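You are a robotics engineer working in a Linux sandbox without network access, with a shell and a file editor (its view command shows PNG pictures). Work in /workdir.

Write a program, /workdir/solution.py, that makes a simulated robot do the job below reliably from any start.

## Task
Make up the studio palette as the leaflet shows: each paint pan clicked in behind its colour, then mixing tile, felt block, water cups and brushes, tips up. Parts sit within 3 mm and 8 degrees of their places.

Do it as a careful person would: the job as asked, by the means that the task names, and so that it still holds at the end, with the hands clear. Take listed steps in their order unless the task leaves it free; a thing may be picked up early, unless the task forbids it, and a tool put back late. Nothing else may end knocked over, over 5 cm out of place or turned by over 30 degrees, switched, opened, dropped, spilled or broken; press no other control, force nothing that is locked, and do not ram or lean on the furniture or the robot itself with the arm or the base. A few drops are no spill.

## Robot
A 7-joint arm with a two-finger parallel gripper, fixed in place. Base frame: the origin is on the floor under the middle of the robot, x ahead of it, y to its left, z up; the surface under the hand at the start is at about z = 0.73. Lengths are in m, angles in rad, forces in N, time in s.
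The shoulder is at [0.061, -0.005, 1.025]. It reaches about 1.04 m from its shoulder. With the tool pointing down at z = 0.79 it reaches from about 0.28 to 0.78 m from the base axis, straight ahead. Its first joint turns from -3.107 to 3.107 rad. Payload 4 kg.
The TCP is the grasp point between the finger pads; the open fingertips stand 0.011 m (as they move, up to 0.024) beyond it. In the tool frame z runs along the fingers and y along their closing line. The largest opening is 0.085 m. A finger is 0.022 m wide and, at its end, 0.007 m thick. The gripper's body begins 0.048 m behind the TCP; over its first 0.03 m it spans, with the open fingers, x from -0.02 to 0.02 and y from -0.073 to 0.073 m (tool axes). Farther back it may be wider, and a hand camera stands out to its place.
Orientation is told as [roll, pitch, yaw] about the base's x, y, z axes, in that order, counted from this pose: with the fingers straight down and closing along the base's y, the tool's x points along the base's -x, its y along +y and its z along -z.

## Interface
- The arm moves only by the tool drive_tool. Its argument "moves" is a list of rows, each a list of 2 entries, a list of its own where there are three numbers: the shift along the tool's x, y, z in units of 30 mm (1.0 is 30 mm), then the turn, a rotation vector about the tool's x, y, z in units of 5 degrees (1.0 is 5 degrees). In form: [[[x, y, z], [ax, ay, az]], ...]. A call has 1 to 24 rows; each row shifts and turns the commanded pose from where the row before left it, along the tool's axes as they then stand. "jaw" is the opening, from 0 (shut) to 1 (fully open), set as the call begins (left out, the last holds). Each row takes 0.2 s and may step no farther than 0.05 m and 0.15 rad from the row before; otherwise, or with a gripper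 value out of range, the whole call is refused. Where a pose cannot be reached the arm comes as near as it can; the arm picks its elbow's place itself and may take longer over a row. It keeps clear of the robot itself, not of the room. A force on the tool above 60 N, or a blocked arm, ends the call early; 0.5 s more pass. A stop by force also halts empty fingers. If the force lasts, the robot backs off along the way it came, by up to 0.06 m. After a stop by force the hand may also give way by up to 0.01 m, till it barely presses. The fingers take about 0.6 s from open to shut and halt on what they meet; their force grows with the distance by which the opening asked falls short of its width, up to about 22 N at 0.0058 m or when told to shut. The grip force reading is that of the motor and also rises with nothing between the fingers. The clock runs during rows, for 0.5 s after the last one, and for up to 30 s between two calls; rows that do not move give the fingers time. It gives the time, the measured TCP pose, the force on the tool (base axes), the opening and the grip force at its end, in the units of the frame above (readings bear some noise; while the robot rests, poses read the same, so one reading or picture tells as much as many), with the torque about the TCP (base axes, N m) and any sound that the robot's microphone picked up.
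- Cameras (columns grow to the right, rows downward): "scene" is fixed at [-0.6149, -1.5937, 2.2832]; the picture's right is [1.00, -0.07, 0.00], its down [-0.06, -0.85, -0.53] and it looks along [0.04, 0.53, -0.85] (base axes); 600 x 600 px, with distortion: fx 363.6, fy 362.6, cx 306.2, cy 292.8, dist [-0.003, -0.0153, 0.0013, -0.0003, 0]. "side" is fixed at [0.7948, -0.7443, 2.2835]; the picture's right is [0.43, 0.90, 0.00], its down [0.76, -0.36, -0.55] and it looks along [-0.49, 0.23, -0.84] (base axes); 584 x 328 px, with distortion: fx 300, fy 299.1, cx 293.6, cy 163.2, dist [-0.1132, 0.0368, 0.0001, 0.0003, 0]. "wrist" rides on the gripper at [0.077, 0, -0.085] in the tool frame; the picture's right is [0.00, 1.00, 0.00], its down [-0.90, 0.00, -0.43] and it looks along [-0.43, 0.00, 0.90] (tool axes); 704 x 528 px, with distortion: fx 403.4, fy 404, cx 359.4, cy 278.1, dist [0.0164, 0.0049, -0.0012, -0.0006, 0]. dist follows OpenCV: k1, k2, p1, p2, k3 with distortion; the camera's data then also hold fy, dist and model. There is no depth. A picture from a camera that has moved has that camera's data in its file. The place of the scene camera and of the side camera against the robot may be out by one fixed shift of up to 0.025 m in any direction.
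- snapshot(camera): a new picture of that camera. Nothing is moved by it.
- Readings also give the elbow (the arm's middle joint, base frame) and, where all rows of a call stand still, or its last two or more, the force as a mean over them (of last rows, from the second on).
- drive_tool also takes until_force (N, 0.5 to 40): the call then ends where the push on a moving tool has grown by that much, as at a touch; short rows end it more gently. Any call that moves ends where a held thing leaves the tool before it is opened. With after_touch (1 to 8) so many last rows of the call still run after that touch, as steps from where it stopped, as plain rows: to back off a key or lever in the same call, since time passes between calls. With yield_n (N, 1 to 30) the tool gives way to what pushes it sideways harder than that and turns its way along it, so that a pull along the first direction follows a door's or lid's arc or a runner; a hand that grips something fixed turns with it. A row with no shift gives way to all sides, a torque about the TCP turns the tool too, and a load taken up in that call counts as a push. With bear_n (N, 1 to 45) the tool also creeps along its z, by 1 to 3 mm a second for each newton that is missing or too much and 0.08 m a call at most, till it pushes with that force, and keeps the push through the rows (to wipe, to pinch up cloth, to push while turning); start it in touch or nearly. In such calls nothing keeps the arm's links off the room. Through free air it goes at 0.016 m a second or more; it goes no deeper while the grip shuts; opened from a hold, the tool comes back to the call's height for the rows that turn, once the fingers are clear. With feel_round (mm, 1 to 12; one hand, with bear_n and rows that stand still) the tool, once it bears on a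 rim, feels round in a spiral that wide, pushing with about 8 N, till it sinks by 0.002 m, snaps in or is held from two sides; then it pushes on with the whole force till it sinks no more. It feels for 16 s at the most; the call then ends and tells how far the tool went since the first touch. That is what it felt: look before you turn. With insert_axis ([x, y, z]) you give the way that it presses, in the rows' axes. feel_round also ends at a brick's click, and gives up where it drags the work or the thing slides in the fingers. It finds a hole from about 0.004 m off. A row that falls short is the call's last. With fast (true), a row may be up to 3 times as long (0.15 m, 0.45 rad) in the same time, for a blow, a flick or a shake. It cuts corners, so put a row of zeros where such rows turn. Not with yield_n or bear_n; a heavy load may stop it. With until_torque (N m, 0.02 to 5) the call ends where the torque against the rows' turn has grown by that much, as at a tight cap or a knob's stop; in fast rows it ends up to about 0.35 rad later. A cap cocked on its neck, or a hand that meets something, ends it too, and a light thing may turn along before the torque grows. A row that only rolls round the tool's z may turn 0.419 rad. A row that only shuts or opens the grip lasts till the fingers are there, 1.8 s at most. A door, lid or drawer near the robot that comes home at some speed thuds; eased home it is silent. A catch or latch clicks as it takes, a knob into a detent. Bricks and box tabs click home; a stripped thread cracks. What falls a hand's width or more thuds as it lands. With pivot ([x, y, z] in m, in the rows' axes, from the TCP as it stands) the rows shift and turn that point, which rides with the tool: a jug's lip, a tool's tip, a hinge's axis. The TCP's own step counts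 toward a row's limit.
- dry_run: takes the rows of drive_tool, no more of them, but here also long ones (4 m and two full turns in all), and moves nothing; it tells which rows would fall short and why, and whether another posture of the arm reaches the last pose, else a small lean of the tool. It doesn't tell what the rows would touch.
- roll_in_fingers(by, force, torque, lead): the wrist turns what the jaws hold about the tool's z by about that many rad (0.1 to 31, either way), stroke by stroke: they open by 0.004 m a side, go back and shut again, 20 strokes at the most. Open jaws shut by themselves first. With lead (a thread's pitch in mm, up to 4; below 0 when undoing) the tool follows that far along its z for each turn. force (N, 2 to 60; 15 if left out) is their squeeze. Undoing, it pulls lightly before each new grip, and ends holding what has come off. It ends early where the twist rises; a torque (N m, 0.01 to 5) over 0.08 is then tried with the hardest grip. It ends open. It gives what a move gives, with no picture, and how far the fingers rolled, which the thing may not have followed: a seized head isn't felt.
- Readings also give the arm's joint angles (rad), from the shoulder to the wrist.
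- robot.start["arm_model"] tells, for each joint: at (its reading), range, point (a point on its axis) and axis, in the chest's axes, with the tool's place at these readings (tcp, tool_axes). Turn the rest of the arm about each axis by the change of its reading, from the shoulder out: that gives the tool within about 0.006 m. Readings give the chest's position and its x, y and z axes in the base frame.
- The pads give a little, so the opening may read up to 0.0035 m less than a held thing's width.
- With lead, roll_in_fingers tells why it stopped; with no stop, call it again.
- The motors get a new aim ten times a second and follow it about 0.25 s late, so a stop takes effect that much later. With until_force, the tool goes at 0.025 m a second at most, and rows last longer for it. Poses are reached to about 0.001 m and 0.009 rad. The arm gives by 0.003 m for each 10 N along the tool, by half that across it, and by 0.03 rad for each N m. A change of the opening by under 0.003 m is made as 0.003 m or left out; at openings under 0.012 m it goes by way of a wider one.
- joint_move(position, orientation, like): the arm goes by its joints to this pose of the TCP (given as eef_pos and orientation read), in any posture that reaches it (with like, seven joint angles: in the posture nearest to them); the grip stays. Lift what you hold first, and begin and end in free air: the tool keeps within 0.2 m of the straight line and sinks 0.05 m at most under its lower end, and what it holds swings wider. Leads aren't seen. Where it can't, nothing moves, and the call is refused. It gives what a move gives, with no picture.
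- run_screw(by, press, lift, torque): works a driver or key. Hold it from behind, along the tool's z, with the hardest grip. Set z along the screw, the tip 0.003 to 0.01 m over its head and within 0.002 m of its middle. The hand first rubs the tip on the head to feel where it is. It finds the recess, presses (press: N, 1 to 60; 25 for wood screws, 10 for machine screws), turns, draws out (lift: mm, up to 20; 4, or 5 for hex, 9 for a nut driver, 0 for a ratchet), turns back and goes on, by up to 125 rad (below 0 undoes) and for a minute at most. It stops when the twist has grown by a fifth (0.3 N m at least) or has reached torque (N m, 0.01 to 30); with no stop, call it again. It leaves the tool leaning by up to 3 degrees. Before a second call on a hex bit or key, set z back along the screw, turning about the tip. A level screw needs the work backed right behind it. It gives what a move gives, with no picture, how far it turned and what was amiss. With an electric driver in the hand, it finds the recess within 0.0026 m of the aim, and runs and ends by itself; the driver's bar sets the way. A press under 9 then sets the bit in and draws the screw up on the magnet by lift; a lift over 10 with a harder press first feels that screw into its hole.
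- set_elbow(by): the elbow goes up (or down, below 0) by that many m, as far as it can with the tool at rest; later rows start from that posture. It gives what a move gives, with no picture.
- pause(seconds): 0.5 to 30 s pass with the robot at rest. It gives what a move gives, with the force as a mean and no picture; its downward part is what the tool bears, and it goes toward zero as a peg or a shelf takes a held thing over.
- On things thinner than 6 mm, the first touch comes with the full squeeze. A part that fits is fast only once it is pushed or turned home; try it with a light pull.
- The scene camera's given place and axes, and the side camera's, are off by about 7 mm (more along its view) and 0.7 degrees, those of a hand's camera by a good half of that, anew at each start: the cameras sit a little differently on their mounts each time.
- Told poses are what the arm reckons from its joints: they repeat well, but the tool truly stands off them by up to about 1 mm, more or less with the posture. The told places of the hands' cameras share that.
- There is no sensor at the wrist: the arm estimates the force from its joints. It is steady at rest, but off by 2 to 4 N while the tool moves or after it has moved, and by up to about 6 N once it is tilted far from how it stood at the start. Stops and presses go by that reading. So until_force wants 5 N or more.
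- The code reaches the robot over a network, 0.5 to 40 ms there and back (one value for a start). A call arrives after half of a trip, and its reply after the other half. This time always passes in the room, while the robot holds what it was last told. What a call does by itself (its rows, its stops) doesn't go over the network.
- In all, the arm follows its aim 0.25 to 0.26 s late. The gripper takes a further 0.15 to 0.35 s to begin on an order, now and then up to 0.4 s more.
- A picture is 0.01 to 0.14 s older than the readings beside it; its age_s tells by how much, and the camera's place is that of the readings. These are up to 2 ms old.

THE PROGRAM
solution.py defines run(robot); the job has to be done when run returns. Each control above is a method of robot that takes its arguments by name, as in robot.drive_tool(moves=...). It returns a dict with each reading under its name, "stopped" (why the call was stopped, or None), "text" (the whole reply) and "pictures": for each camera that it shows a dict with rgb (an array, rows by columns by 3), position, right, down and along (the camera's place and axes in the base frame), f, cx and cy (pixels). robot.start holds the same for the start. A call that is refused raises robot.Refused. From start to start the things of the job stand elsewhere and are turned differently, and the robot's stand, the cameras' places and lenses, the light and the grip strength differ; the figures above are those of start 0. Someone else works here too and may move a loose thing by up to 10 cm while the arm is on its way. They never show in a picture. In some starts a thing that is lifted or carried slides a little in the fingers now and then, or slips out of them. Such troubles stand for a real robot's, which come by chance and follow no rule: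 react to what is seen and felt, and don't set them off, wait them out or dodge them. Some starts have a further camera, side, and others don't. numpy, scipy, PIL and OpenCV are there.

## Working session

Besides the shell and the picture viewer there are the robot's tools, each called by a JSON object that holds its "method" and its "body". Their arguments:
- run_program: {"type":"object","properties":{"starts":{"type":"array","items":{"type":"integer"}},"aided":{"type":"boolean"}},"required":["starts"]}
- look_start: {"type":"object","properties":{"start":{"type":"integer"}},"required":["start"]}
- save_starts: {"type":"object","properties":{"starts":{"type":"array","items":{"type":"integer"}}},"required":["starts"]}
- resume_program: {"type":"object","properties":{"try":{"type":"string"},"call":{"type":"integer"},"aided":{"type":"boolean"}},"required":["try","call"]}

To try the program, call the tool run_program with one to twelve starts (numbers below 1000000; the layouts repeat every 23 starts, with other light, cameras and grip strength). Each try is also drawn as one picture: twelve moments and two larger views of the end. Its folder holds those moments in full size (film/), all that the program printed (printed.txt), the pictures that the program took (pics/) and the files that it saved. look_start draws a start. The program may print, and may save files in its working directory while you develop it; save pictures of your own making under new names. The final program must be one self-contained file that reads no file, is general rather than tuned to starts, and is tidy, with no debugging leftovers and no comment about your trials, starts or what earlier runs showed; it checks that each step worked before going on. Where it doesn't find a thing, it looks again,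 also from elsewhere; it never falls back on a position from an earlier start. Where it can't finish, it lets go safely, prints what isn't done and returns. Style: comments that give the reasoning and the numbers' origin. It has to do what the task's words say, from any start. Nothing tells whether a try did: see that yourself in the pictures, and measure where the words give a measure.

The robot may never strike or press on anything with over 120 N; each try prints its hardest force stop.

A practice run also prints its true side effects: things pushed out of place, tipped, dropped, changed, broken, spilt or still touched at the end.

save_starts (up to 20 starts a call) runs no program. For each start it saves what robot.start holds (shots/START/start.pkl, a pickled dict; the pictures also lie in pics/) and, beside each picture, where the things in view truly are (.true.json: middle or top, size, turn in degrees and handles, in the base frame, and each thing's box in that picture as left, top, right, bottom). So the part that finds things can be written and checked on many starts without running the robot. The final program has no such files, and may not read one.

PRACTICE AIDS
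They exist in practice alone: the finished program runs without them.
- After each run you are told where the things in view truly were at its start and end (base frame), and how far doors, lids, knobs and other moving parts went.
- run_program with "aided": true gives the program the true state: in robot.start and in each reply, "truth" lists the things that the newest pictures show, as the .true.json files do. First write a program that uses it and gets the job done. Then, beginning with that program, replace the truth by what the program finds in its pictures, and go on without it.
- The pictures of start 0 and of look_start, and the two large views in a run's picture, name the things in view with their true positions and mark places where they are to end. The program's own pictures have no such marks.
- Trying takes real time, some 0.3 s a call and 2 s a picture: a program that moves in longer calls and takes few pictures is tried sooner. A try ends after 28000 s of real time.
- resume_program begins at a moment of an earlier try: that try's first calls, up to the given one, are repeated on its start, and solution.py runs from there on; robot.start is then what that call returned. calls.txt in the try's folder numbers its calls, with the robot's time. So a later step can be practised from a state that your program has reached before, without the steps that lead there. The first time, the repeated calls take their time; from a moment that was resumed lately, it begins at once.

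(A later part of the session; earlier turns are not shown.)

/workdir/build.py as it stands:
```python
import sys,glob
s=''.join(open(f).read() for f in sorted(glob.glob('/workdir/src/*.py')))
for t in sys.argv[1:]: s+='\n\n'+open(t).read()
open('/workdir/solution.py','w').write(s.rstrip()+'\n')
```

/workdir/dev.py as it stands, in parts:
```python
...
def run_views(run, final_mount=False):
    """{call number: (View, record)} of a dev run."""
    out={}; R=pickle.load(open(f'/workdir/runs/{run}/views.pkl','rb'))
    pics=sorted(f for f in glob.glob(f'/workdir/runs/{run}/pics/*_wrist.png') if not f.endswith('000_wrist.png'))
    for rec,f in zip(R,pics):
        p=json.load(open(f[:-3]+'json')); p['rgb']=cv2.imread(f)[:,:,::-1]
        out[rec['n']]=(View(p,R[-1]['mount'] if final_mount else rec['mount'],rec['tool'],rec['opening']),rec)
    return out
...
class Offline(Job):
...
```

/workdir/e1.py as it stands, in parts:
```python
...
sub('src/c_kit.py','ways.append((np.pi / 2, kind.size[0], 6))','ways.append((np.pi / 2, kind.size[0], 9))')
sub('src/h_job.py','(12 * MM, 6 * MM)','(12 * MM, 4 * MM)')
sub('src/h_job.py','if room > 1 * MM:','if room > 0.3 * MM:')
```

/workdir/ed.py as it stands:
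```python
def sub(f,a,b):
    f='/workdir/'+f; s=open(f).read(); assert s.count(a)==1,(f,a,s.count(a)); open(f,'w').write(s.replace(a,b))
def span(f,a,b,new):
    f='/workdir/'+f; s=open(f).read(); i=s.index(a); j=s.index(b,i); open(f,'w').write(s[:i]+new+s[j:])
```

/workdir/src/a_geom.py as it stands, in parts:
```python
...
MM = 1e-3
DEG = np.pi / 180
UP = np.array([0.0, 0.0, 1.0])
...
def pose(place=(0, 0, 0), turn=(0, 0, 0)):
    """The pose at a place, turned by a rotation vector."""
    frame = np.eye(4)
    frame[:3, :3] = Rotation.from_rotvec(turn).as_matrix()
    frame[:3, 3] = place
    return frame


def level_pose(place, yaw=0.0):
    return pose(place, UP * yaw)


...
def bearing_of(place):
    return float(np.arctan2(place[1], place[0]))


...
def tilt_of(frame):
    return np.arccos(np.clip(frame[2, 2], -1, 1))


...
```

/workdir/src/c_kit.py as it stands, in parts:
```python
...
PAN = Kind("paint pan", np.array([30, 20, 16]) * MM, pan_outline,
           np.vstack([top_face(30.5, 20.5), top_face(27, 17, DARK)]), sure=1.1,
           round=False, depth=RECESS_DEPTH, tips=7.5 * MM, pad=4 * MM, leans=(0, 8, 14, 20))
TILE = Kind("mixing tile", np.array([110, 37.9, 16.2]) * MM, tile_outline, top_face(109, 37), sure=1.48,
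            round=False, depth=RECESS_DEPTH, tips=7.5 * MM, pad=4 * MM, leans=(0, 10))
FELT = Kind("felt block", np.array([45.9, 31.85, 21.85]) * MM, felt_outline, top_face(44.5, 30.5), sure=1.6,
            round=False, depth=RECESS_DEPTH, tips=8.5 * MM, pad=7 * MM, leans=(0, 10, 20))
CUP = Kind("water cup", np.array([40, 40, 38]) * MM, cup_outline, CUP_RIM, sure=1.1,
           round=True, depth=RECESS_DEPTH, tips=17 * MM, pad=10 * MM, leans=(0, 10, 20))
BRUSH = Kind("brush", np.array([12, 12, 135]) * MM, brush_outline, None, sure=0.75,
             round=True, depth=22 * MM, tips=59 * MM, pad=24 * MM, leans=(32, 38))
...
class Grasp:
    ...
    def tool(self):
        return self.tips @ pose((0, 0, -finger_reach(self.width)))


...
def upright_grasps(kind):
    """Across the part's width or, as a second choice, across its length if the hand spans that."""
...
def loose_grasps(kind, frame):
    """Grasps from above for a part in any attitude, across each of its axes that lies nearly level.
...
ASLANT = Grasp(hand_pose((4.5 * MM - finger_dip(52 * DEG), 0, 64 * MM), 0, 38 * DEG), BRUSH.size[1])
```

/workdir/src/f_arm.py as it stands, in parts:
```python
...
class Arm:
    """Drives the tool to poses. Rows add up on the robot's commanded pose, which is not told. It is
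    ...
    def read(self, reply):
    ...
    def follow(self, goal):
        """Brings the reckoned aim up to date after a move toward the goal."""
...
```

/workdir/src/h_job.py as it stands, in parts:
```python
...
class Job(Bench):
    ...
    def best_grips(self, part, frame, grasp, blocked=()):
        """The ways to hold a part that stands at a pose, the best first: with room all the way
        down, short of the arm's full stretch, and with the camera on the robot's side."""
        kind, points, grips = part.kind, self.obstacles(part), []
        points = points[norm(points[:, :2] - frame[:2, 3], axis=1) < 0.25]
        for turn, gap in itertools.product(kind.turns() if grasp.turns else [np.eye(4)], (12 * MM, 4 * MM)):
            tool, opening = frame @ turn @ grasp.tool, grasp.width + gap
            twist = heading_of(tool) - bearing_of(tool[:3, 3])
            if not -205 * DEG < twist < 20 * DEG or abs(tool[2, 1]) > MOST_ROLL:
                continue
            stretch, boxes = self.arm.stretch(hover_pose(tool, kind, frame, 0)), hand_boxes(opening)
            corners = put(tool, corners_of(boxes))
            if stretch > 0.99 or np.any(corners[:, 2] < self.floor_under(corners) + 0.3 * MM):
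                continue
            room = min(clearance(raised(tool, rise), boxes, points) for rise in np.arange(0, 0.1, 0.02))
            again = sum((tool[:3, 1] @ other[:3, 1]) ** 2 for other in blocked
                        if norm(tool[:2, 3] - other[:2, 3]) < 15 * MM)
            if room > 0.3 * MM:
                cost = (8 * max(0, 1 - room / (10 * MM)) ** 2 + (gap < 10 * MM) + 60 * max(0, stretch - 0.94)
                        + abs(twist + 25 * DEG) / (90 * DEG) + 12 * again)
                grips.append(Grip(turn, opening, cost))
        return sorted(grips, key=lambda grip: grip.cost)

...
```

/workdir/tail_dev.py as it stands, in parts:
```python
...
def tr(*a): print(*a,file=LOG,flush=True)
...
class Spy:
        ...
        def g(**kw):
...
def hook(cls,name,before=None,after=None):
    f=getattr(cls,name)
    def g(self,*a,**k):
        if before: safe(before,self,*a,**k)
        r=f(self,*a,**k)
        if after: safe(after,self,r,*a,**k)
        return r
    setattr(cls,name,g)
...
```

```bash
cd /workdir && python - <<'E'
from ed import *
sub('src/h_job.py','''                        + abs(twist + 25 * DEG) / (90 * DEG) + 12 * again)''','''                        + abs(twist + 25 * DEG) / (90 * DEG) + 10 * abs(tool[2, 1]) + 12 * again)''')
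E
cat > exp_drop.py <<'E'
import random
RNG=random.Random(); DROPPED=set(); _move=Arm.move
P_DROP={'paint pan':0.35}
hook(Job,'insert',before=lambda s,p:J.update(job=s,carry=True))
def move(arm,*goals,**k):
    part=J.get('carry') and J['job'].load
    if part and len(goals)==2 and k.get('rest')==1:
        J['carry']=False
        if part.name not in DROPPED and (DROPPED.add(part.name) or RNG.random()<P_DROP.get(part.kind.name,0.9)):
            rows=arm.rows(arm.aim,goals,k['pace'],0.13); n=RNG.randint(0,max(0,len(rows)-3))
            if n: arm.read(arm.robot.drive_tool(moves=rows[:n]))
            arm.read(arm.robot.drive_tool(moves=rows[n:n+3],jaw=float((arm.opening+12*MM)/(85*MM))))
            arm.read(arm.robot.drive_tool(moves=[arm.STILL]*2,jaw=0.0))
            arm.stopped='the held thing left the tool'; arm.follow(goals[-1]); tr('DROP',part.name,n,len(rows))
            return False
    return _move(arm,*goals,**k)
Arm.move=move
E
python build.py tail_dev.py exp_drop.py && timeout 300 python - <<'E'
import time
from dev import *
V=run_views('015_start20',True); rec=list(V.values())[-1][1]; J=Offline(rec); part=J.parts[-1]; print(part.lost, part.frame[:3,3],np.degrees(tilt_of(part.frame)))
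st=pickle.load(open('shots/20/start.pkl','rb'))
class R: start=st
a=Arm(R); a.tool=a.aim=rec['tool']; J.arm=a
part.frame=part.frame@pose(turn=UP*bearing_of(-part.frame[2]))
t=time.time(); G=list(loose_grasps(BRUSH,part.frame)); ok=[g for g in G if J.best_grips(part,part.frame,g)]; print(len(G),len(ok),time.time()-t)
for F in [level_pose((0.4,0,J.desk+6*MM),-np.pi/2)@pose(turn=(0,np.pi/2,0))]:
    t=time.time(); G=list(loose_grasps(BRUSH,F)); ok=[g for g in G if J.best_grips(part,F,g)]; print(len(G),len(ok),time.time()-t, [(round(g.cost,2),g.opening) for g in J.best_grips(part,F,ASLANT)])
for k in (PAN,TILE,FELT,CUP):
    p=next(p for p in J.parts if p.kind is k)
    t=time.time(); print(k.name,[len(J.best_grips(p,J.palette@p.seat,g)) for g in upright_grasps(k)],round(time.time()-t,2))
E
```

```text
False [ 0.64138879 -0.14124386  0.73664996] 89.41337865466124
200 0 0.4535024166107178
200 50 0.6209852695465088 [(np.float64(0.59), np.float64(0.024)), (np.float64(1.59), np.float64(0.016))]
paint pan [2, 2, 2, 2, 1, 1, 1, 1] 0.07
mixing tile [1, 2] 0.01
felt block [2, 2, 2, 4, 4, 4] 0.07
water cup [15, 17, 17] 0.43
```

{"method": "run_program", "body": {"starts": [0,1,2,3,4,7,8,10,12,22], "aided": true}}

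```text
start 0: the program ran to its end; ended at 2888 s after 1402 calls; force stops 0; side effects: none; picture: runs/018_start0/film.png
truly, at the start (base frame, m): studio palette middle [0.566, 0.063, 0.751], turned -93.0 degrees; water cup middle [0.666, -0.184, 0.757], turned -23.0 degrees; mop brush middle [0.709, -0.196, 0.805], turned -95.0 degrees; water cup middle [0.64, -0.265, 0.757], turned -95.0 degrees; mop brush middle [0.703, -0.266, 0.805], turned -95.0 degrees; mixing tile middle [0.583, -0.221, 0.746], turned -95.0 degrees; felt blotting block middle [0.511, -0.195, 0.749], turned -20.0 degrees; yellow paint pan middle [0.644, 0.36, 0.742], turned -90.0 degrees; orange paint pan middle [0.528, 0.304, 0.742], turned -90.0 degrees; red paint pan middle [0.702, 0.416, 0.742], turned -90.0 degrees; pink paint pan middle [0.586, 0.36, 0.742], turned -90.0 degrees; purple paint pan middle [0.702, 0.304, 0.742], turned -90.0 degrees; blue paint pan middle [0.528, 0.416, 0.742], turned -90.0 degrees; teal paint pan middle [0.586, 0.304, 0.742], turned -90.0 degrees; green paint pan middle [0.702, 0.36, 0.742], turned -90.0 degrees; brown paint pan middle [0.528, 0.36, 0.742], turned -90.0 degrees
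truly, at the end (base frame, m): studio palette middle [0.565, 0.063, 0.751], turned -92.0 degrees; water cup middle [0.584, -0.127, 0.755], turned -29.0 degrees; mop brush middle [0.592, -0.104, 0.736], turned 82.0 degrees; water cup middle [0.567, -0.053, 0.763], turned -82.0 degrees; mop brush middle [0.622, -0.074, 0.817], turned 73.0 degrees; mixing tile middle [0.628, 0.145, 0.752], turned -92.0 degrees; felt blotting block middle [0.624, 0.042, 0.755], turned 87.0 degrees; yellow paint pan middle [0.578, 0.187, 0.752], turned -92.0 degrees; orange paint pan middle [0.576, 0.152, 0.752], turned -92.0 degrees; red paint pan middle [0.575, 0.117, 0.752], turned -92.0 degrees; pink paint pan middle [0.574, 0.082, 0.752], turned -92.0 degrees; purple paint pan middle [0.572, 0.047, 0.752], turned -92.0 degrees; blue paint pan middle [0.571, 0.012, 0.752], turned -92.0 degrees; teal paint pan middle [0.522, 0.189, 0.752], turned -92.0 degrees; green paint pan middle [0.52, 0.154, 0.752], turned 88.0 degrees; brown paint pan middle [0.519, 0.12, 0.752], turned -92.0 degrees
t in its place yet
Try 1 of 8: paint pan 8 is no longer between the fingers
Try 2 of 8: paint pan 8 is not where it was seen
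Try 3 of 8: paint pan 8 is not between the fingers
Try 4 of 8: paint pan 8 was not reached: the fingers met something on their way down
Try 5 of 8: paint pan 8 is not in its place yet
Try 6 of 8: paint pan 8 is not in its place yet
Try 1 of 8: paint pan 9 is no longer between the fingers
Try 1 of 8: paint pan 11 is no longer between the fingers
Try 1 of 8: mixing tile is no longer between the fingers
Try 2 of 8: mixing tile is not where it was seen
Try 1 of 8: water cup 1 is no longer between the fingers
Try 2 of 8: water cup 1 is not where it was seen
Try 1 of 8: water cup 2 is nowhere to be seen
Try 2 of 8: water cup 2 is nowhere to be seen
Try 3 of 8: water cup 2 is nowhere to be seen
Try 4 of 8: water cup 2 is nowhere to be seen
Try 5 of 8: water cup 2 is nowhere to be seen
Try 6 of 8: water cup 2 is nowhere to be seen
Try 7 of 8: water cup 2 is nowhere to be seen
Try 8 of 8: water cup 2 is nowhere to be seen
Try 1 of 8: brush 1 is no longer between the fingers
Try 2 of 8: brush 1 is not in its place yet
Try 3 of 8: brush 1 is not in its place yet
Try 1 of 8: brush 2 is no longer between the fingers
Try 2 of 8: the hand has no way to brush 2 where it lies
Try 3 of 8: the hand has no way to brush 2 where it lies
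Try 4 of 8: the hand has no way to brush 2 where it lies
Try 5 of 8: the hand has no way to brush 2 where it lies
Try 6 of 8: the hand has no way to brush 2 where it lies
Try 7 of 8: the hand has no way to brush 2 where it lies
Try 8 of 8: the hand has no way to brush 2 where it lies
Try 1 of 8: water cup 2 is nowhere to be seen
Try 2 of 8: water cup 2 is nowhere to be seen
Try 3 of 8: water cup 2 is nowhere to be seen
Try 4 of 8: water cup 2 is nowhere to be seen
Try 5 of 8: water cup 2 is nowhere to be seen
Try 6 of 8: water cup 2 is nowhere to be seen
Try 7 of 8: water cup 2 is nowhere to be seen
Try 8 of 8: water cup 2 is nowhere to be seen
Try 1 of 8: the hand has no way to brush 2 where it lies
Try 2 of 8: the hand has no way to brush 2 where it lies
Try 3 of 8: the hand has no way to brush 2 where it lies
Try 4 of 8: the hand has no way to brush 2 where it lies
Try 5 of 8: the hand has no way to brush 2 where it lies
Try 6 of 8: the hand has no way to brush 2 where it lies
Try 7 of 8: the hand has no way to brush 2 where it lies
Try 8 of 8: the hand has no way to brush 2 where it lies
Not done: water cup 2, brush 2

start 1: the program ran to its end; ended at 2139 s after 1024 calls; force stops 0; side effects: none; picture: runs/018_start1/film.png
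truly, at the start (base frame, m): studio palette middle [0.564, 0.071, 0.751], turned -87.0 degrees; water cup middle [0.602, -0.162, 0.757], turned -86.0 degrees; water cup middle [0.608, -0.242, 0.757], turned -86.0 degrees; mop brush middle [0.67, -0.232, 0.805], turned -86.0 degrees; mixing tile middle [0.544, -0.206, 0.746], turned -86.0 degrees; felt blotting block middle [0.473, -0.23, 0.749], turned -133.0 degrees; yellow paint pan middle [0.644, 0.36, 0.742], turned -90.0 degrees; orange paint pan middle [0.528, 0.304, 0.742], turned -90.0 degrees; red paint pan middle [0.702, 0.416, 0.742], turned -90.0 degrees; pink paint pan middle [0.586, 0.36, 0.742], turned -90.0 degrees; purple paint pan middle [0.702, 0.304, 0.742], turned -90.0 degrees; blue paint pan middle [0.528, 0.416, 0.742], turned -90.0 degrees; teal paint pan middle [0.586, 0.304, 0.742], turned -90.0 degrees; green paint pan middle [0.702, 0.36, 0.742], turned -90.0 degrees; brown paint pan middle [0.528, 0.36, 0.742], turned -90.0 degrees; black paint pan middle [0.644, 0.304, 0.742], turned -90.0 degrees
truly, at the end (base frame, m): studio palette middle [0.563, 0.07, 0.751], turned -86.0 degrees; water cup middle [0.519, -0.048, 0.763], turned -60.0 degrees; mop brush middle [0.631, -0.058, 0.818], turned 169.0 degrees; water cup middle [0.576, -0.044, 0.763], turned -43.0 degrees; mop brush middle [0.631, -0.016, 0.817], turned 105.0 degrees; mixing tile middle [0.618, 0.159, 0.752], turned -87.0 degrees; felt blotting block middle [0.624, 0.056, 0.755], turned -86.0 degrees; yellow paint pan middle [0.563, 0.196, 0.752], turned -86.0 degrees; orange paint pan middle [0.565, 0.161, 0.752], turned -86.0 degrees; red paint pan middle [0.567, 0.126, 0.752], turned -87.0 degrees; pink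 paint pan middle [0.569, 0.091, 0.752], turned -86.0 degrees; purple paint pan middle [0.572, 0.056, 0.752], turned -86.0 degrees; blue paint pan middle [0.574, 0.021, 0.752], turned -86.0 degrees; teal paint pan middle [0.507, 0.192, 0.752], turned -86.0 degrees; green paint pan middle [0.509, 0.157, 0.752], turned -87.0 degrees; brown paint pan middle [0.511, 0.122, 0.752], turned -86.0 degrees
Try 1 of 8: paint pan 5 is no longer between the fingers
Try 2 of 8: paint pan 5 is not in its place yet
Try 3 of 8: paint pan 5 is not in its place yet
Try 4 of 8: paint pan 5 is not in its place yet
Try 5 of 8: paint pan 5 is not in its place yet
Try 6 of 8: paint pan 5 is not in its place yet
Try 7 of 8: paint pan 5 is not where it was seen
Try 8 of 8: paint pan 5 is nowhere to be seen
Try 1 of 8: paint pan 8 is no longer between the fingers
Try 1 of 8: mixing tile is no longer between the fingers
Try 2 of 8: mixing tile is not where it was seen
Try 3 of 8: mixing tile is not where it was seen
Try 1 of 8: felt block is no longer between the fingers
Try 1 of 8: water cup 1 is no longer between the fingers
Try 1 of 8: water cup 2 is no longer between the fingers
Try 2 of 8: water cup 2 is not where it was seen
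Try 3 of 8: water cup 2 is nowhere to be seen
Try 4 of 8: water cup 2 is not where it was seen
Try 1 of 8: brush 1 is no longer between the fingers
Try 2 of 8: brush 1 is not in its place yet
Try 3 of 8: brush 1 is not in its place yet
Try 4 of 8: brush 1 is not in its place yet
Try 1 of 8: brush 2 is no longer between the fingers
Try 2 of 8: brush 2 is not in its place yet
Try 3 of 8: brush 2 is not in its place yet
Try 5 of 8: the hand has no way to the place of brush 1
Try 6 of 8: the hand has no way to the place of brush 1
Try 7 of 8: the hand has no way to the place of brush 1
Try 8 of 8: the hand has no way to the place of brush 1
Try 1 of 8: paint pan 5 is not where it was seen
Try 2 of 8: paint pan 5 is not in its place yet
Try 3 of 8: paint pan 5 is not in its place yet
Try 4 of 8: paint pan 5 is not in its place yet
Try 5 of 8: paint pan 5 is not in its place yet
Try 1 of 8: the hand has no way to the place of brush 1
Try 2 of 8: the hand has no way to the place of brush 1
Try 3 of 8: the hand has no way to the place of brush 1
Try 4 of 8: the hand has no way to the place of brush 1
Try 5 of 8: the hand has no way to the place of brush 1
Try 6 of 8: the hand has no way to the place of brush 1
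Try 7 of 8: the hand has no way to the place of brush 1
Try 8 of 8: the hand has no way to the place of brush 1
Not done: brush 1

start 2: the program ran to its end; ended at 1867 s after 967 calls; force stops 0; side effects: none; picture: runs/018_start2/film.png
truly, at the start (base frame, m): studio palette middle [0.54, 0.071, 0.751], turned -88.0 degrees; water cup middle [0.629, -0.168, 0.757], turned -87.0 degrees; mop brush middle [0.692, -0.17, 0.805], turned -87.0 degrees; water cup middle [0.632, -0.248, 0.757], turned -87.0 degrees; mop brush middle [0.695, -0.24, 0.805], turned -87.0 degrees; mixing tile middle [0.57, -0.211, 0.746], turned -87.0 degrees; felt blotting block middle [0.511, -0.214, 0.749], turned -87.0 degrees; yellow paint pan middle [0.644, 0.36, 0.742], turned -90.0 degrees; orange paint pan middle [0.528, 0.304, 0.742], turned -90.0 degrees; red paint pan middle [0.702, 0.416, 0.742], turned -90.0 degrees; pink paint pan middle [0.586, 0.36, 0.742], turned -90.0 degrees; purple paint pan middle [0.702, 0.304, 0.742], turned -90.0 degrees; blue paint pan middle [0.528, 0.416, 0.742], turned -90.0 degrees; teal paint pan middle [0.586, 0.304, 0.742], turned -90.0 degrees; green paint pan middle [0.702, 0.36, 0.742], turned -90.0 degrees; brown paint pan middle [0.528, 0.36, 0.742], turned -90.0 degrees
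truly, at the end (base frame, m): studio palette middle [0.538, 0.071, 0.751], turned -88.0 degrees; water cup middle [0.548, -0.044, 0.763], turned -79.0 degrees; mop brush middle [0.604, -0.017, 0.817], turned -112.0 degrees; water cup middle [0.491, -0.046, 0.763], turned -74.0 degrees; mop brush middle [0.606, -0.061, 0.817], turned -40.0 degrees; mixing tile middle [0.595, 0.158, 0.752], turned -88.0 degrees; felt blotting block middle [0.599, 0.056, 0.755], turned -88.0 degrees; yellow paint pan middle [0.542, 0.197, 0.752], turned -88.0 degrees; orange paint pan middle [0.543, 0.162, 0.752], turned -88.0 degrees; red paint pan middle [0.544, 0.127, 0.752], turned -88.0 degrees; pink paint pan middle [0.545, 0.092, 0.752], turned -88.0 degrees; purple paint pan middle [0.375, -0.14, 0.745], turned 160.0 degrees; blue paint pan middle [0.548, 0.022, 0.752], turned -88.0 degrees; teal paint pan middle [0.486, 0.195, 0.752], turned -89.0 degrees; green paint pan middle [0.487, 0.16, 0.752], turned -88.0 degrees; brown paint pan middle [0.488, 0.125, 0.752], turned -88.0 degrees
Try 1 of 8: paint pan 5 is no longer between the fingers
Try 2 of 8: paint pan 5 is not in its place yet
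Try 3 of 8: paint pan 5 is not in its place yet
Try 4 of 8: paint pan 5 is not in its place yet
Try 5 of 8: paint pan 5 is not in its place yet
Try 6 of 8: paint pan 5 is not in its place yet
Try 7 of 8: paint pan 5 is not in its place yet
Try 8 of 8: paint pan 5 is not in its place yet
Try 1 of 8: paint pan 6 is no longer between the fingers
Try 2 of 8: paint pan 6 is not in its place yet
Try 1 of 8: paint pan 7 is not where it was seen
Try 1 of 8: mixing tile is no longer between the fingers
Try 1 of 8: felt block is no longer between the fingers
Try 1 of 8: water cup 1 is no longer between the fingers
Try 1 of 8: water cup 2 is no longer between the fingers
Try 1 of 8: brush 1 is no longer between the fingers
Try 2 of 8: brush 1 is not in its place yet
Try 3 of 8: brush 1 is not in its place yet
Try 4 of 8: brush 1 is not in its place yet
Try 1 of 8: brush 2 is no longer between the fingers
Try 2 of 8: brush 2 was not reached: the fingers met something on their way down
Try 3 of 8: brush 2 is not in its place yet
Try 4 of 8: brush 2 is not in its place yet
Try 5 of 8: brush 1 is not in its place yet
Try 1 of 8: paint pan 5 is not the pan that stands there
Try 2 of 8: paint pan 5 is not between the fingers
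Try 3 of 8: paint pan 5 is not between the fingers
Try 4 of 8: the hand has no way to paint pan 5 where it lies
Try 5 of 8: the hand has no way to paint pan 5 where it lies
Try 6 of 8: the hand has no way to paint pan 5 where it lies
Try 7 of 8: the hand has no way to paint pan 5 where it lies
Try 8 of 8: the hand has no way to paint pan 5 where it lies
Not done: paint pan 5

start 3: the program ran to its end; ended at 3805 s after 1783 calls; force stops 0; side effects: none; picture: runs/018_start3/film.png
truly, at the start (base frame, m): studio palette middle [0.542, 0.074, 0.751], turned -85.0 degrees; water cup middle [0.618, -0.171, 0.757], turned -78.0 degrees; mop brush middle [0.681, -0.164, 0.805], turned -78.0 degrees; water cup middle [0.648, -0.249, 0.757], turned -51.0 degrees; mop brush middle [0.695, -0.232, 0.805], turned -78.0 degrees; mixing tile middle [0.567, -0.223, 0.746], turned -78.0 degrees; felt blotting block middle [0.509, -0.235, 0.749], turned -78.0 degrees; yellow paint pan middle [0.644, 0.36, 0.742], turned -90.0 degrees; orange paint pan middle [0.528, 0.304, 0.742], turned -90.0 degrees; red paint pan middle [0.702, 0.416, 0.742], turned -90.0 degrees; pink paint pan middle [0.586, 0.36, 0.742], turned -90.0 degrees; purple paint pan middle [0.702, 0.304, 0.742], turned -90.0 degrees; blue paint pan middle [0.528, 0.416, 0.742], turned -90.0 degrees; teal paint pan middle [0.586, 0.304, 0.742], turned -90.0 degrees; green paint pan middle [0.702, 0.36, 0.742], turned -90.0 degrees; brown paint pan middle [0.528, 0.36, 0.742], turned -90.0 degrees
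truly, at the end (base frame, m): studio palette middle [0.541, 0.074, 0.751], turned -85.0 degrees; water cup middle [0.556, -0.041, 0.763], turned -32.0 degrees; mop brush middle [0.614, -0.056, 0.817], turned 78.0 degrees; water cup middle [0.642, -0.267, 0.757], turned 98.0 degrees; mop brush middle [0.61, -0.011, 0.817], turned 79.0 degrees; mixing tile middle [0.594, 0.164, 0.752], turned -85.0 degrees; felt blotting block middle [0.602, 0.061, 0.755], turned -86.0 degrees; yellow paint pan middle [0.539, 0.199, 0.752], turned -85.0 degrees; orange paint pan middle [0.541, 0.164, 0.752], turned -85.0 degrees; red paint pan middle [0.544, 0.129, 0.752], turned -86.0 degrees; pink paint pan middle [0.547, 0.095, 0.752], turned -85.0 degrees; purple paint pan middle [0.55, 0.06, 0.752], turned -85.0 degrees; blue paint pan middle [0.503, 0.093, 0.768], turned 73.0 degrees; green paint pan middle [0.486, 0.16, 0.752], turned -86.0 degrees; brown paint pan middle [0.488, 0.125, 0.752], turned -86.0 degrees; black paint pan middle [0.491, 0.09, 0.752], turned -85.0 degrees
ry 1 of 8: paint pan 6 is no longer between the fingers
Try 2 of 8: paint pan 6 is not between the fingers
Try 3 of 8: paint pan 6 is not where it was seen
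Try 4 of 8: paint pan 6 is not where it was seen
Try 5 of 8: paint pan 6 does not go into its place
Try 6 of 8: paint pan 6 is not where it was seen
Try 7 of 8: paint pan 6 was not reached: the fingers met something on their way down
Try 8 of 8: paint pan 6 is not where it was seen
Try 1 of 8: paint pan 12 is no longer between the fingers
Try 1 of 8: felt block is no longer between the fingers
Try 1 of 8: water cup 1 is no longer between the fingers
Try 2 of 8: water cup 1 is nowhere to be seen
Try 3 of 8: water cup 1 is nowhere to be seen
Try 4 of 8: water cup 1 is nowhere to be seen
Try 5 of 8: water cup 1 is nowhere to be seen
Try 6 of 8: water cup 1 is nowhere to be seen
Try 7 of 8: water cup 1 is nowhere to be seen
Try 8 of 8: water cup 1 is nowhere to be seen
Try 1 of 8: water cup 2 is not in its place yet
Try 2 of 8: water cup 2 is nowhere to be seen
Try 3 of 8: water cup 2 is nowhere to be seen
Try 4 of 8: water cup 2 is nowhere to be seen
Try 5 of 8: water cup 2 is nowhere to be seen
Try 6 of 8: water cup 2 is nowhere to be seen
Try 7 of 8: water cup 2 is nowhere to be seen
Try 8 of 8: water cup 2 is nowhere to be seen
Try 1 of 8: brush 1 is no longer between the fingers
Try 2 of 8: brush 1 is not in its place yet
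Try 3 of 8: brush 1 is not in its place yet
Try 1 of 8: brush 2 is no longer between the fingers
Try 2 of 8: brush 2 is not in its place yet
Try 3 of 8: brush 2 is not in its place yet
Try 4 of 8: brush 2 is not in its place yet
Try 1 of 8: paint pan 6 is not the pan that stands there
Try 2 of 8: paint pan 6 is nowhere to be seen
Try 3 of 8: the hand has no way to paint pan 6 where it lies
Try 4 of 8: the hand has no way to paint pan 6 where it lies
Try 5 of 8: the hand has no way to paint pan 6 where it lies
Try 6 of 8: the hand has no way to paint pan 6 where it lies
Try 7 of 8: the hand has no way to paint pan 6 where it lies
Try 8 of 8: the hand has no way to paint pan 6 where it lies
Try 1 of 8: water cup 2 is nowhere to be seen
Try 2 of 8: water cup 2 is nowhere to be seen
Try 3 of 8: water cup 2 is nowhere to be seen
Try 4 of 8: water cup 2 is nowhere to be seen
Try 5 of 8: water cup 2 is nowhere to be seen
Try 6 of 8: water cup 2 is nowhere to be seen
Try 7 of 8: water cup 2 is nowhere to be seen
Try 8 of 8: water cup 2 is nowhere to be seen
Not done: paint pan 6, water cup 2

start 4: the program ran to its end; ended at 1465 s after 873 calls; force stops 0; side effects: none; picture: runs/018_start4/film.png
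truly, at the start (base frame, m): studio palette middle [0.543, -0.034, 0.751], turned -91.0 degrees; water cup middle [0.649, -0.282, 0.757], turned -97.0 degrees; mop brush middle [0.711, -0.295, 0.805], turned -97.0 degrees; water cup middle [0.639, -0.362, 0.757], turned -97.0 degrees; mop brush middle [0.702, -0.364, 0.805], turned -97.0 degrees; mixing tile middle [0.583, -0.314, 0.746], turned -97.0 degrees; felt blotting block middle [0.509, -0.312, 0.749], turned 180.0 degrees; yellow paint pan middle [0.644, 0.26, 0.742], turned -90.0 degrees; orange paint pan middle [0.528, 0.204, 0.742], turned -90.0 degrees; red paint pan middle [0.702, 0.316, 0.742], turned -90.0 degrees; pink paint pan middle [0.586, 0.26, 0.742], turned -90.0 degrees; purple paint pan middle [0.702, 0.204, 0.742], turned -90.0 degrees; blue paint pan middle [0.528, 0.316, 0.742], turned -90.0 degrees; teal paint pan middle [0.586, 0.204, 0.742], turned -90.0 degrees; green paint pan middle [0.702, 0.26, 0.742], turned -90.0 degrees; brown paint pan middle [0.528, 0.26, 0.742], turned -90.0 degrees
truly, at the end (base frame, m): studio palette middle [0.542, -0.034, 0.751], turned -91.0 degrees; water cup middle [0.489, -0.149, 0.763], turned -92.0 degrees; mop brush middle [0.603, -0.125, 0.817], turned -53.0 degrees; water cup middle [0.547, -0.149, 0.763], turned -95.0 degrees; mop brush middle [0.604, -0.17, 0.817], turned -87.0 degrees; mixing tile middle [0.603, 0.05, 0.752], turned -91.0 degrees; felt blotting block middle [0.601, -0.052, 0.755], turned 89.0 degrees; yellow paint pan middle [0.552, 0.091, 0.752], turned -91.0 degrees; orange paint pan middle [0.551, 0.056, 0.752], turned -90.0 degrees; red paint pan middle [0.551, 0.021, 0.752], turned -91.0 degrees; pink paint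 pan middle [0.55, -0.014, 0.752], turned -91.0 degrees; purple paint pan middle [0.55, -0.049, 0.752], turned -91.0 degrees; blue paint pan middle [0.549, -0.084, 0.752], turned -91.0 degrees; teal paint pan middle [0.496, 0.091, 0.752], turned -90.0 degrees; green paint pan middle [0.495, 0.056, 0.752], turned -91.0 degrees; brown paint pan middle [0.495, 0.021, 0.752], turned -91.0 degrees
Try 1 of 8: paint pan 1 is no longer between the fingers
Try 2 of 8: paint pan 1 was not reached: the fingers met something on their way down
Try 1 of 8: paint pan 3 is no longer between the fingers
Try 2 of 8: paint pan 3 is not the pan that stands there
Try 3 of 8: paint pan 3 is not in its place yet
Try 1 of 8: paint pan 7 is no longer between the fingers
Try 1 of 8: paint pan 8 is no longer between the fingers
Try 1 of 8: paint pan 9 is no longer between the fingers
Try 1 of 8: paint pan 10 is no longer between the fingers
Try 2 of 8: paint pan 10 is not in its place yet
Try 1 of 8: paint pan 12 is no longer between the fingers
Try 2 of 8: paint pan 12 is not where it was seen
Try 3 of 8: paint pan 12 is not between the fingers
Try 4 of 8: paint pan 12 is not where it was seen
Try 5 of 8: paint pan 12 is not in its place yet
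Try 1 of 8: felt block is no longer between the fingers
Try 2 of 8: felt block is not between the fingers
Try 3 of 8: felt block is not in its place yet
Try 1 of 8: water cup 1 is no longer between the fingers
Try 1 of 8: water cup 2 is no longer between the fingers
Try 1 of 8: brush 1 is no longer between the fingers
Try 2 of 8: brush 1 was not reached: the fingers met something on their way down
Try 1 of 8: brush 2 was not reached: the fingers met something on their way down
Try 2 of 8: brush 2 is not in its place yet
Try 3 of 8: brush 2 is not in its place yet
Try 4 of 8: brush 2 is no longer between the fingers
The palette is made up.

start 7: the program ran to its end; ended at 4094 s after 1851 calls; force stops 0; side effects: none; picture: runs/018_start7/film.png
truly, at the start (base frame, m): studio palette middle [0.547, 0.069, 0.751], turned -88.0 degrees; water cup middle [0.613, -0.173, 0.757], turned -76.0 degrees; mop brush middle [0.676, -0.162, 0.805], turned -76.0 degrees; water cup middle [0.646, -0.247, 0.757], turned -111.0 degrees; mop brush middle [0.693, -0.23, 0.805], turned -76.0 degrees; mixing tile middle [0.564, -0.227, 0.746], turned -76.0 degrees; felt blotting block middle [0.492, -0.243, 0.749], turned -156.0 degrees; yellow paint pan middle [0.644, 0.36, 0.742], turned -90.0 degrees; orange paint pan middle [0.528, 0.304, 0.742], turned -90.0 degrees; red paint pan middle [0.702, 0.416, 0.742], turned -90.0 degrees; pink paint pan middle [0.586, 0.36, 0.742], turned -90.0 degrees; purple paint pan middle [0.702, 0.304, 0.742], turned -90.0 degrees; blue paint pan middle [0.528, 0.416, 0.742], turned -90.0 degrees; teal paint pan middle [0.586, 0.304, 0.742], turned -90.0 degrees; green paint pan middle [0.702, 0.36, 0.742], turned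 -90.0 degrees; brown paint pan middle [0.528, 0.36, 0.742], turned -90.0 degrees
truly, at the end (base frame, m): studio palette middle [0.545, 0.069, 0.751], turned -87.0 degrees; water cup middle [0.557, -0.046, 0.763], turned -14.0 degrees; mop brush middle [0.615, -0.062, 0.817], turned -66.0 degrees; water cup middle [0.569, -0.114, 0.75], turned -150.0 degrees; mop brush middle [0.612, -0.018, 0.817], turned 138.0 degrees; mixing tile middle [0.6, 0.158, 0.752], turned -87.0 degrees; felt blotting block middle [0.606, 0.054, 0.755], turned -88.0 degrees; yellow paint pan middle [0.547, 0.194, 0.752], turned -87.0 degrees; orange paint pan middle [0.548, 0.159, 0.752], turned -87.0 degrees; red paint pan middle [0.55, 0.124, 0.752], turned -88.0 degrees; pink paint pan middle [0.552, 0.089, 0.752], turned -87.0 degrees; purple paint pan middle [0.553, 0.054, 0.752], turned -87.0 degrees; blue paint pan middle [0.544, 0.094, 0.768], turned -97.0 degrees; teal paint pan middle [0.491, 0.192, 0.752], turned -87.0 degrees; green paint pan middle [0.492, 0.157, 0.752], turned -87.0 degrees; brown paint pan middle [0.494, 0.122, 0.752], turned -87.0 degrees
n 6 is no longer between the fingers
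Try 2 of 8: paint pan 6 is not where it was seen
Try 3 of 8: paint pan 6 is nowhere to be seen
Try 4 of 8: paint pan 6 is not between the fingers
Try 5 of 8: the hand has no way to paint pan 6 where it lies
Try 6 of 8: the hand has no way to paint pan 6 where it lies
Try 7 of 8: the hand has no way to paint pan 6 where it lies
Try 8 of 8: the hand has no way to paint pan 6 where it lies
Try 1 of 8: mixing tile is no longer between the fingers
Try 1 of 8: felt block is no longer between the fingers
Try 1 of 8: water cup 1 is no longer between the fingers
Try 2 of 8: water cup 1 is nowhere to be seen
Try 3 of 8: water cup 1 is nowhere to be seen
Try 4 of 8: water cup 1 is nowhere to be seen
Try 5 of 8: water cup 1 is nowhere to be seen
Try 6 of 8: water cup 1 is nowhere to be seen
Try 7 of 8: water cup 1 is nowhere to be seen
Try 8 of 8: water cup 1 is nowhere to be seen
Try 1 of 8: water cup 2 is no longer between the fingers
Try 2 of 8: water cup 2 is nowhere to be seen
Try 3 of 8: water cup 2 is nowhere to be seen
Try 4 of 8: water cup 2 is nowhere to be seen
Try 5 of 8: water cup 2 is nowhere to be seen
Try 6 of 8: water cup 2 is nowhere to be seen
Try 7 of 8: water cup 2 is nowhere to be seen
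Try 8 of 8: water cup 2 is nowhere to be seen
Try 1 of 8: brush 2 is no longer between the fingers
Try 2 of 8: brush 2 is not in its place yet
Try 3 of 8: brush 2 is not in its place yet
Try 1 of 8: the hand has no way to paint pan 6 where it lies
Try 2 of 8: the hand has no way to paint pan 6 where it lies
Try 3 of 8: the hand has no way to paint pan 6 where it lies
Try 4 of 8: the hand has no way to paint pan 6 where it lies
Try 5 of 8: the hand has no way to paint pan 6 where it lies
Try 6 of 8: the hand has no way to paint pan 6 where it lies
Try 7 of 8: the hand has no way to paint pan 6 where it lies
Try 8 of 8: the hand has no way to paint pan 6 where it lies
Try 1 of 8: water cup 1 was not reached: the fingers met something on their way down
Try 2 of 8: water cup 1 was not reached: the fingers met something on their way down
Try 1 of 8: water cup 2 is nowhere to be seen
Try 2 of 8: water cup 2 is nowhere to be seen
Try 3 of 8: water cup 2 is nowhere to be seen
Try 4 of 8: water cup 2 is nowhere to be seen
Try 5 of 8: water cup 2 is nowhere to be seen
Try 6 of 8: water cup 2 is nowhere to be seen
Try 7 of 8: water cup 2 is nowhere to be seen
Try 8 of 8: water cup 2 is nowhere to be seen
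Not done: paint pan 6, water cup 2

start 8: the program ran to its end; ended at 4426 s after 2044 calls; force stops 0; side effects: none; picture: runs/018_start8/film.png
truly, at the start (base frame, m): studio palette middle [0.555, 0.065, 0.751], turned -99.0 degrees; water cup middle [0.64, -0.165, 0.757], turned -90.0 degrees; mop brush middle [0.703, -0.17, 0.805], turned -90.0 degrees; water cup middle [0.64, -0.245, 0.757], turned -90.0 degrees; mixing tile middle [0.579, -0.205, 0.746], turned -90.0 degrees; felt blotting block middle [0.52, -0.205, 0.749], turned -90.0 degrees; yellow paint pan middle [0.644, 0.36, 0.742], turned -90.0 degrees; orange paint pan middle [0.528, 0.304, 0.742], turned -90.0 degrees; red paint pan middle [0.702, 0.416, 0.742], turned -90.0 degrees; pink paint pan middle [0.586, 0.36, 0.742], turned -90.0 degrees; purple paint pan middle [0.702, 0.304, 0.742], turned -90.0 degrees; blue paint pan middle [0.528, 0.416, 0.742], turned -90.0 degrees; teal paint pan middle [0.586, 0.304, 0.742], turned -90.0 degrees; green paint pan middle [0.702, 0.36, 0.742], turned -90.0 degrees; brown paint pan middle [0.528, 0.36, 0.742], turned -90.0 degrees; black paint pan middle [0.644, 0.304, 0.742], turned -90.0 degrees
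truly, at the end (base frame, m): studio palette middle [0.555, 0.065, 0.751], turned -99.0 degrees; water cup middle [0.543, -0.05, 0.763], turned 88.0 degrees; mop brush middle [0.596, -0.078, 0.817], turned 17.0 degrees; water cup middle [0.542, -0.109, 0.754], turned -120.0 degrees; mop brush middle [0.603, -0.034, 0.817], turned 136.0 degrees; mixing tile middle [0.628, 0.139, 0.752], turned -99.0 degrees; felt blotting block middle [0.612, 0.037, 0.755], turned -99.0 degrees; yellow paint pan middle [0.583, 0.187, 0.752], turned -99.0 degrees; orange paint pan middle [0.578, 0.153, 0.752], turned -99.0 degrees; red paint pan middle [0.572, 0.118, 0.752], turned -99.0 degrees; pink paint pan middle [0.567, 0.084, 0.752], turned -99.0 degrees; purple paint pan middle [0.561, 0.049, 0.752], turned -99.0 degrees; blue paint pan middle [0.556, 0.014, 0.752], turned -99.0 degrees; teal paint pan middle [0.528, 0.196, 0.752], turned -99.0 degrees; green paint pan middle [0.379, -0.129, 0.738], turned -20.0 degrees; brown paint pan middle [0.517, 0.127, 0.752], turned -100.0 degrees
ot in its place yet
Try 6 of 8: paint pan 8 is not in its place yet
Try 7 of 8: paint pan 8 is not in its place yet
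Try 8 of 8: paint pan 8 is not in its place yet
Try 1 of 8: mixing tile is no longer between the fingers
Try 2 of 8: mixing tile is no longer between the fingers
Try 1 of 8: felt block is no longer between the fingers
Try 2 of 8: felt block is not in its place yet
Try 1 of 8: water cup 1 is no longer between the fingers
Try 2 of 8: water cup 1 is nowhere to be seen
Try 3 of 8: water cup 1 is nowhere to be seen
Try 4 of 8: water cup 1 is nowhere to be seen
Try 5 of 8: water cup 1 is nowhere to be seen
Try 6 of 8: water cup 1 is nowhere to be seen
Try 7 of 8: water cup 1 is nowhere to be seen
Try 8 of 8: water cup 1 is nowhere to be seen
Try 1 of 8: water cup 2 is no longer between the fingers
Try 2 of 8: water cup 2 is nowhere to be seen
Try 3 of 8: water cup 2 is nowhere to be seen
Try 4 of 8: water cup 2 is nowhere to be seen
Try 5 of 8: water cup 2 is nowhere to be seen
Try 6 of 8: water cup 2 is nowhere to be seen
Try 7 of 8: water cup 2 is nowhere to be seen
Try 8 of 8: water cup 2 is nowhere to be seen
Try 1 of 8: brush 1 is no longer between the fingers
Try 2 of 8: brush 1 is not in its place yet
Try 3 of 8: brush 1 was not reached: the fingers met something on their way down
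Try 4 of 8: brush 1 was not reached: the fingers met something on their way down
Try 5 of 8: brush 1 was not reached: the fingers met something on their way down
Try 6 of 8: brush 1 is not in its place yet
Try 1 of 8: brush 2 is no longer between the fingers
Try 2 of 8: brush 2 is not between the fingers
Try 3 of 8: brush 2 is not in its place yet
Try 4 of 8: brush 2 is not in its place yet
Try 1 of 8: paint pan 8 is not where it was seen
Try 2 of 8: paint pan 8 is not where it was seen
Try 3 of 8: paint pan 8 is not in its place yet
Try 4 of 8: paint pan 8 is not in its place yet
Try 5 of 8: paint pan 8 is not in its place yet
Try 6 of 8: paint pan 8 is not in its place yet
Try 7 of 8: paint pan 8 is not in its place yet
Try 8 of 8: paint pan 8 is not in its place yet
Try 1 of 8: water cup 2 is nowhere to be seen
Try 2 of 8: water cup 2 is nowhere to be seen
Try 3 of 8: water cup 2 is nowhere to be seen
Try 4 of 8: water cup 2 is nowhere to be seen
Try 5 of 8: water cup 2 is nowhere to be seen
Try 6 of 8: water cup 2 is nowhere to be seen
Try 7 of 8: water cup 2 is nowhere to be seen
Try 8 of 8: water cup 2 is nowhere to be seen
Not done: paint pan 8, water cup 2

start 10: the program crashed; ended at 326 s after 159 calls; force stops 0; side effects: none; picture: runs/018_start10/film.png
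truly, at the start (base frame, m): studio palette middle [0.567, 0.07, 0.751], turned -90.0 degrees; water cup middle [0.592, -0.168, 0.757], turned -80.0 degrees; mop brush middle [0.655, -0.162, 0.805], turned -80.0 degrees; water cup middle [0.607, -0.247, 0.757], turned -80.0 degrees; mop brush middle [0.668, -0.231, 0.805], turned -80.0 degrees; mixing tile middle [0.54, -0.218, 0.746], turned -80.0 degrees; felt blotting block middle [0.482, -0.229, 0.749], turned -80.0 degrees; yellow paint pan middle [0.644, 0.36, 0.742], turned -90.0 degrees; orange paint pan middle [0.528, 0.304, 0.742], turned -90.0 degrees; red paint pan middle [0.702, 0.416, 0.742], turned -90.0 degrees; pink paint pan middle [0.586, 0.36, 0.742], turned -90.0 degrees; purple paint pan middle [0.702, 0.304, 0.742], turned -90.0 degrees; blue paint pan middle [0.528, 0.416, 0.742], turned -90.0 degrees; teal paint pan middle [0.586, 0.304, 0.742], turned -90.0 degrees; green paint pan middle [0.702, 0.36, 0.742], turned -90.0 degrees; brown paint pan middle [0.528, 0.36, 0.742], turned -90.0 degrees
truly, at the end (base frame, m): studio palette middle [0.567, 0.068, 0.751], turned -90.0 degrees; water cup middle [0.592, -0.168, 0.757], turned -80.0 degrees; mop brush middle [0.655, -0.162, 0.805], turned -80.0 degrees; water cup middle [0.607, -0.247, 0.757], turned -80.0 degrees; mop brush middle [0.668, -0.231, 0.805], turned -80.0 degrees; mixing tile middle [0.54, -0.218, 0.746], turned -80.0 degrees; felt blotting block middle [0.482, -0.229, 0.749], turned -80.0 degrees; yellow paint pan middle [0.574, 0.193, 0.752], turned -90.0 degrees; orange paint pan middle [0.574, 0.158, 0.752], turned -90.0 degrees; red paint pan middle [0.574, 0.123, 0.752], turned -89.0 degrees; pink paint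 pan middle [0.577, 0.158, 0.768], turned -90.0 degrees; purple paint pan middle [0.702, 0.304, 0.742], turned -90.0 degrees; blue paint pan middle [0.528, 0.416, 0.742], turned -90.0 degrees; teal paint pan middle [0.586, 0.304, 0.742], turned -90.0 degrees; green paint pan middle [0.702, 0.36, 0.742], turned -90.0 degrees; brown paint pan middle [0.528, 0.36, 0.742], turned -90.0 degrees
of 8: paint pan 4 is not where it was seen
Try 3 of 8: paint pan 4 is not where it was seen
Traceback (most recent call last):
  File "solution.py", line 1706, in run
    try: _run(Spy(robot))
         ~~~~^^^^^^^^^^^^
  File "solution.py", line 1626, in run
    step()
    ~~~~^^
  File "solution.py", line 1611, in work
    self.put_all_in([part for part in self.parts if part.kind is kind and not part.placed])
    ~~~~~~~~~~~~~~~^^^^^^^^^^^^^^^^^^^^^^^^^^^^^^^^^^^^^^^^^^^^^^^^^^^^^^^^^^^^^^^^^^^^^^^^
  File "solution.py", line 1589, in put_all_in
    self.put_in(part)
    ~~~~~~~~~~~^^^^^^
  File "solution.py", line 1659, in g
    r=f(self,*a,**k)
  File "solution.py", line 1574, in put_in
    self.find(part)
    ~~~~~~~~~^^^^^^
  File "solution.py", line 1261, in find
    self.find_fallen(part, views)
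    ~~~~~~~~~~~~~~~~^^^^^^^^^^^^^
  File "solution.py", line 1659, in g
    r=f(self,*a,**k)
  File "solution.py", line 1241, in find_fallen
    fits += [fit_outline(self.outline_at(kind, guess), guess, doubts(6, 6, 8, 8), *views, reach=10)
             ~~~~~~~~~~~^^^^^^^^^^^^^^^^^^^^^^^^^^^^^^^^^^^^^^^^^^^^^^^^^^^^^^^^^^^^^^^^^^^^^^^^^^^
  File "solution.py", line 1667, in fit_outline
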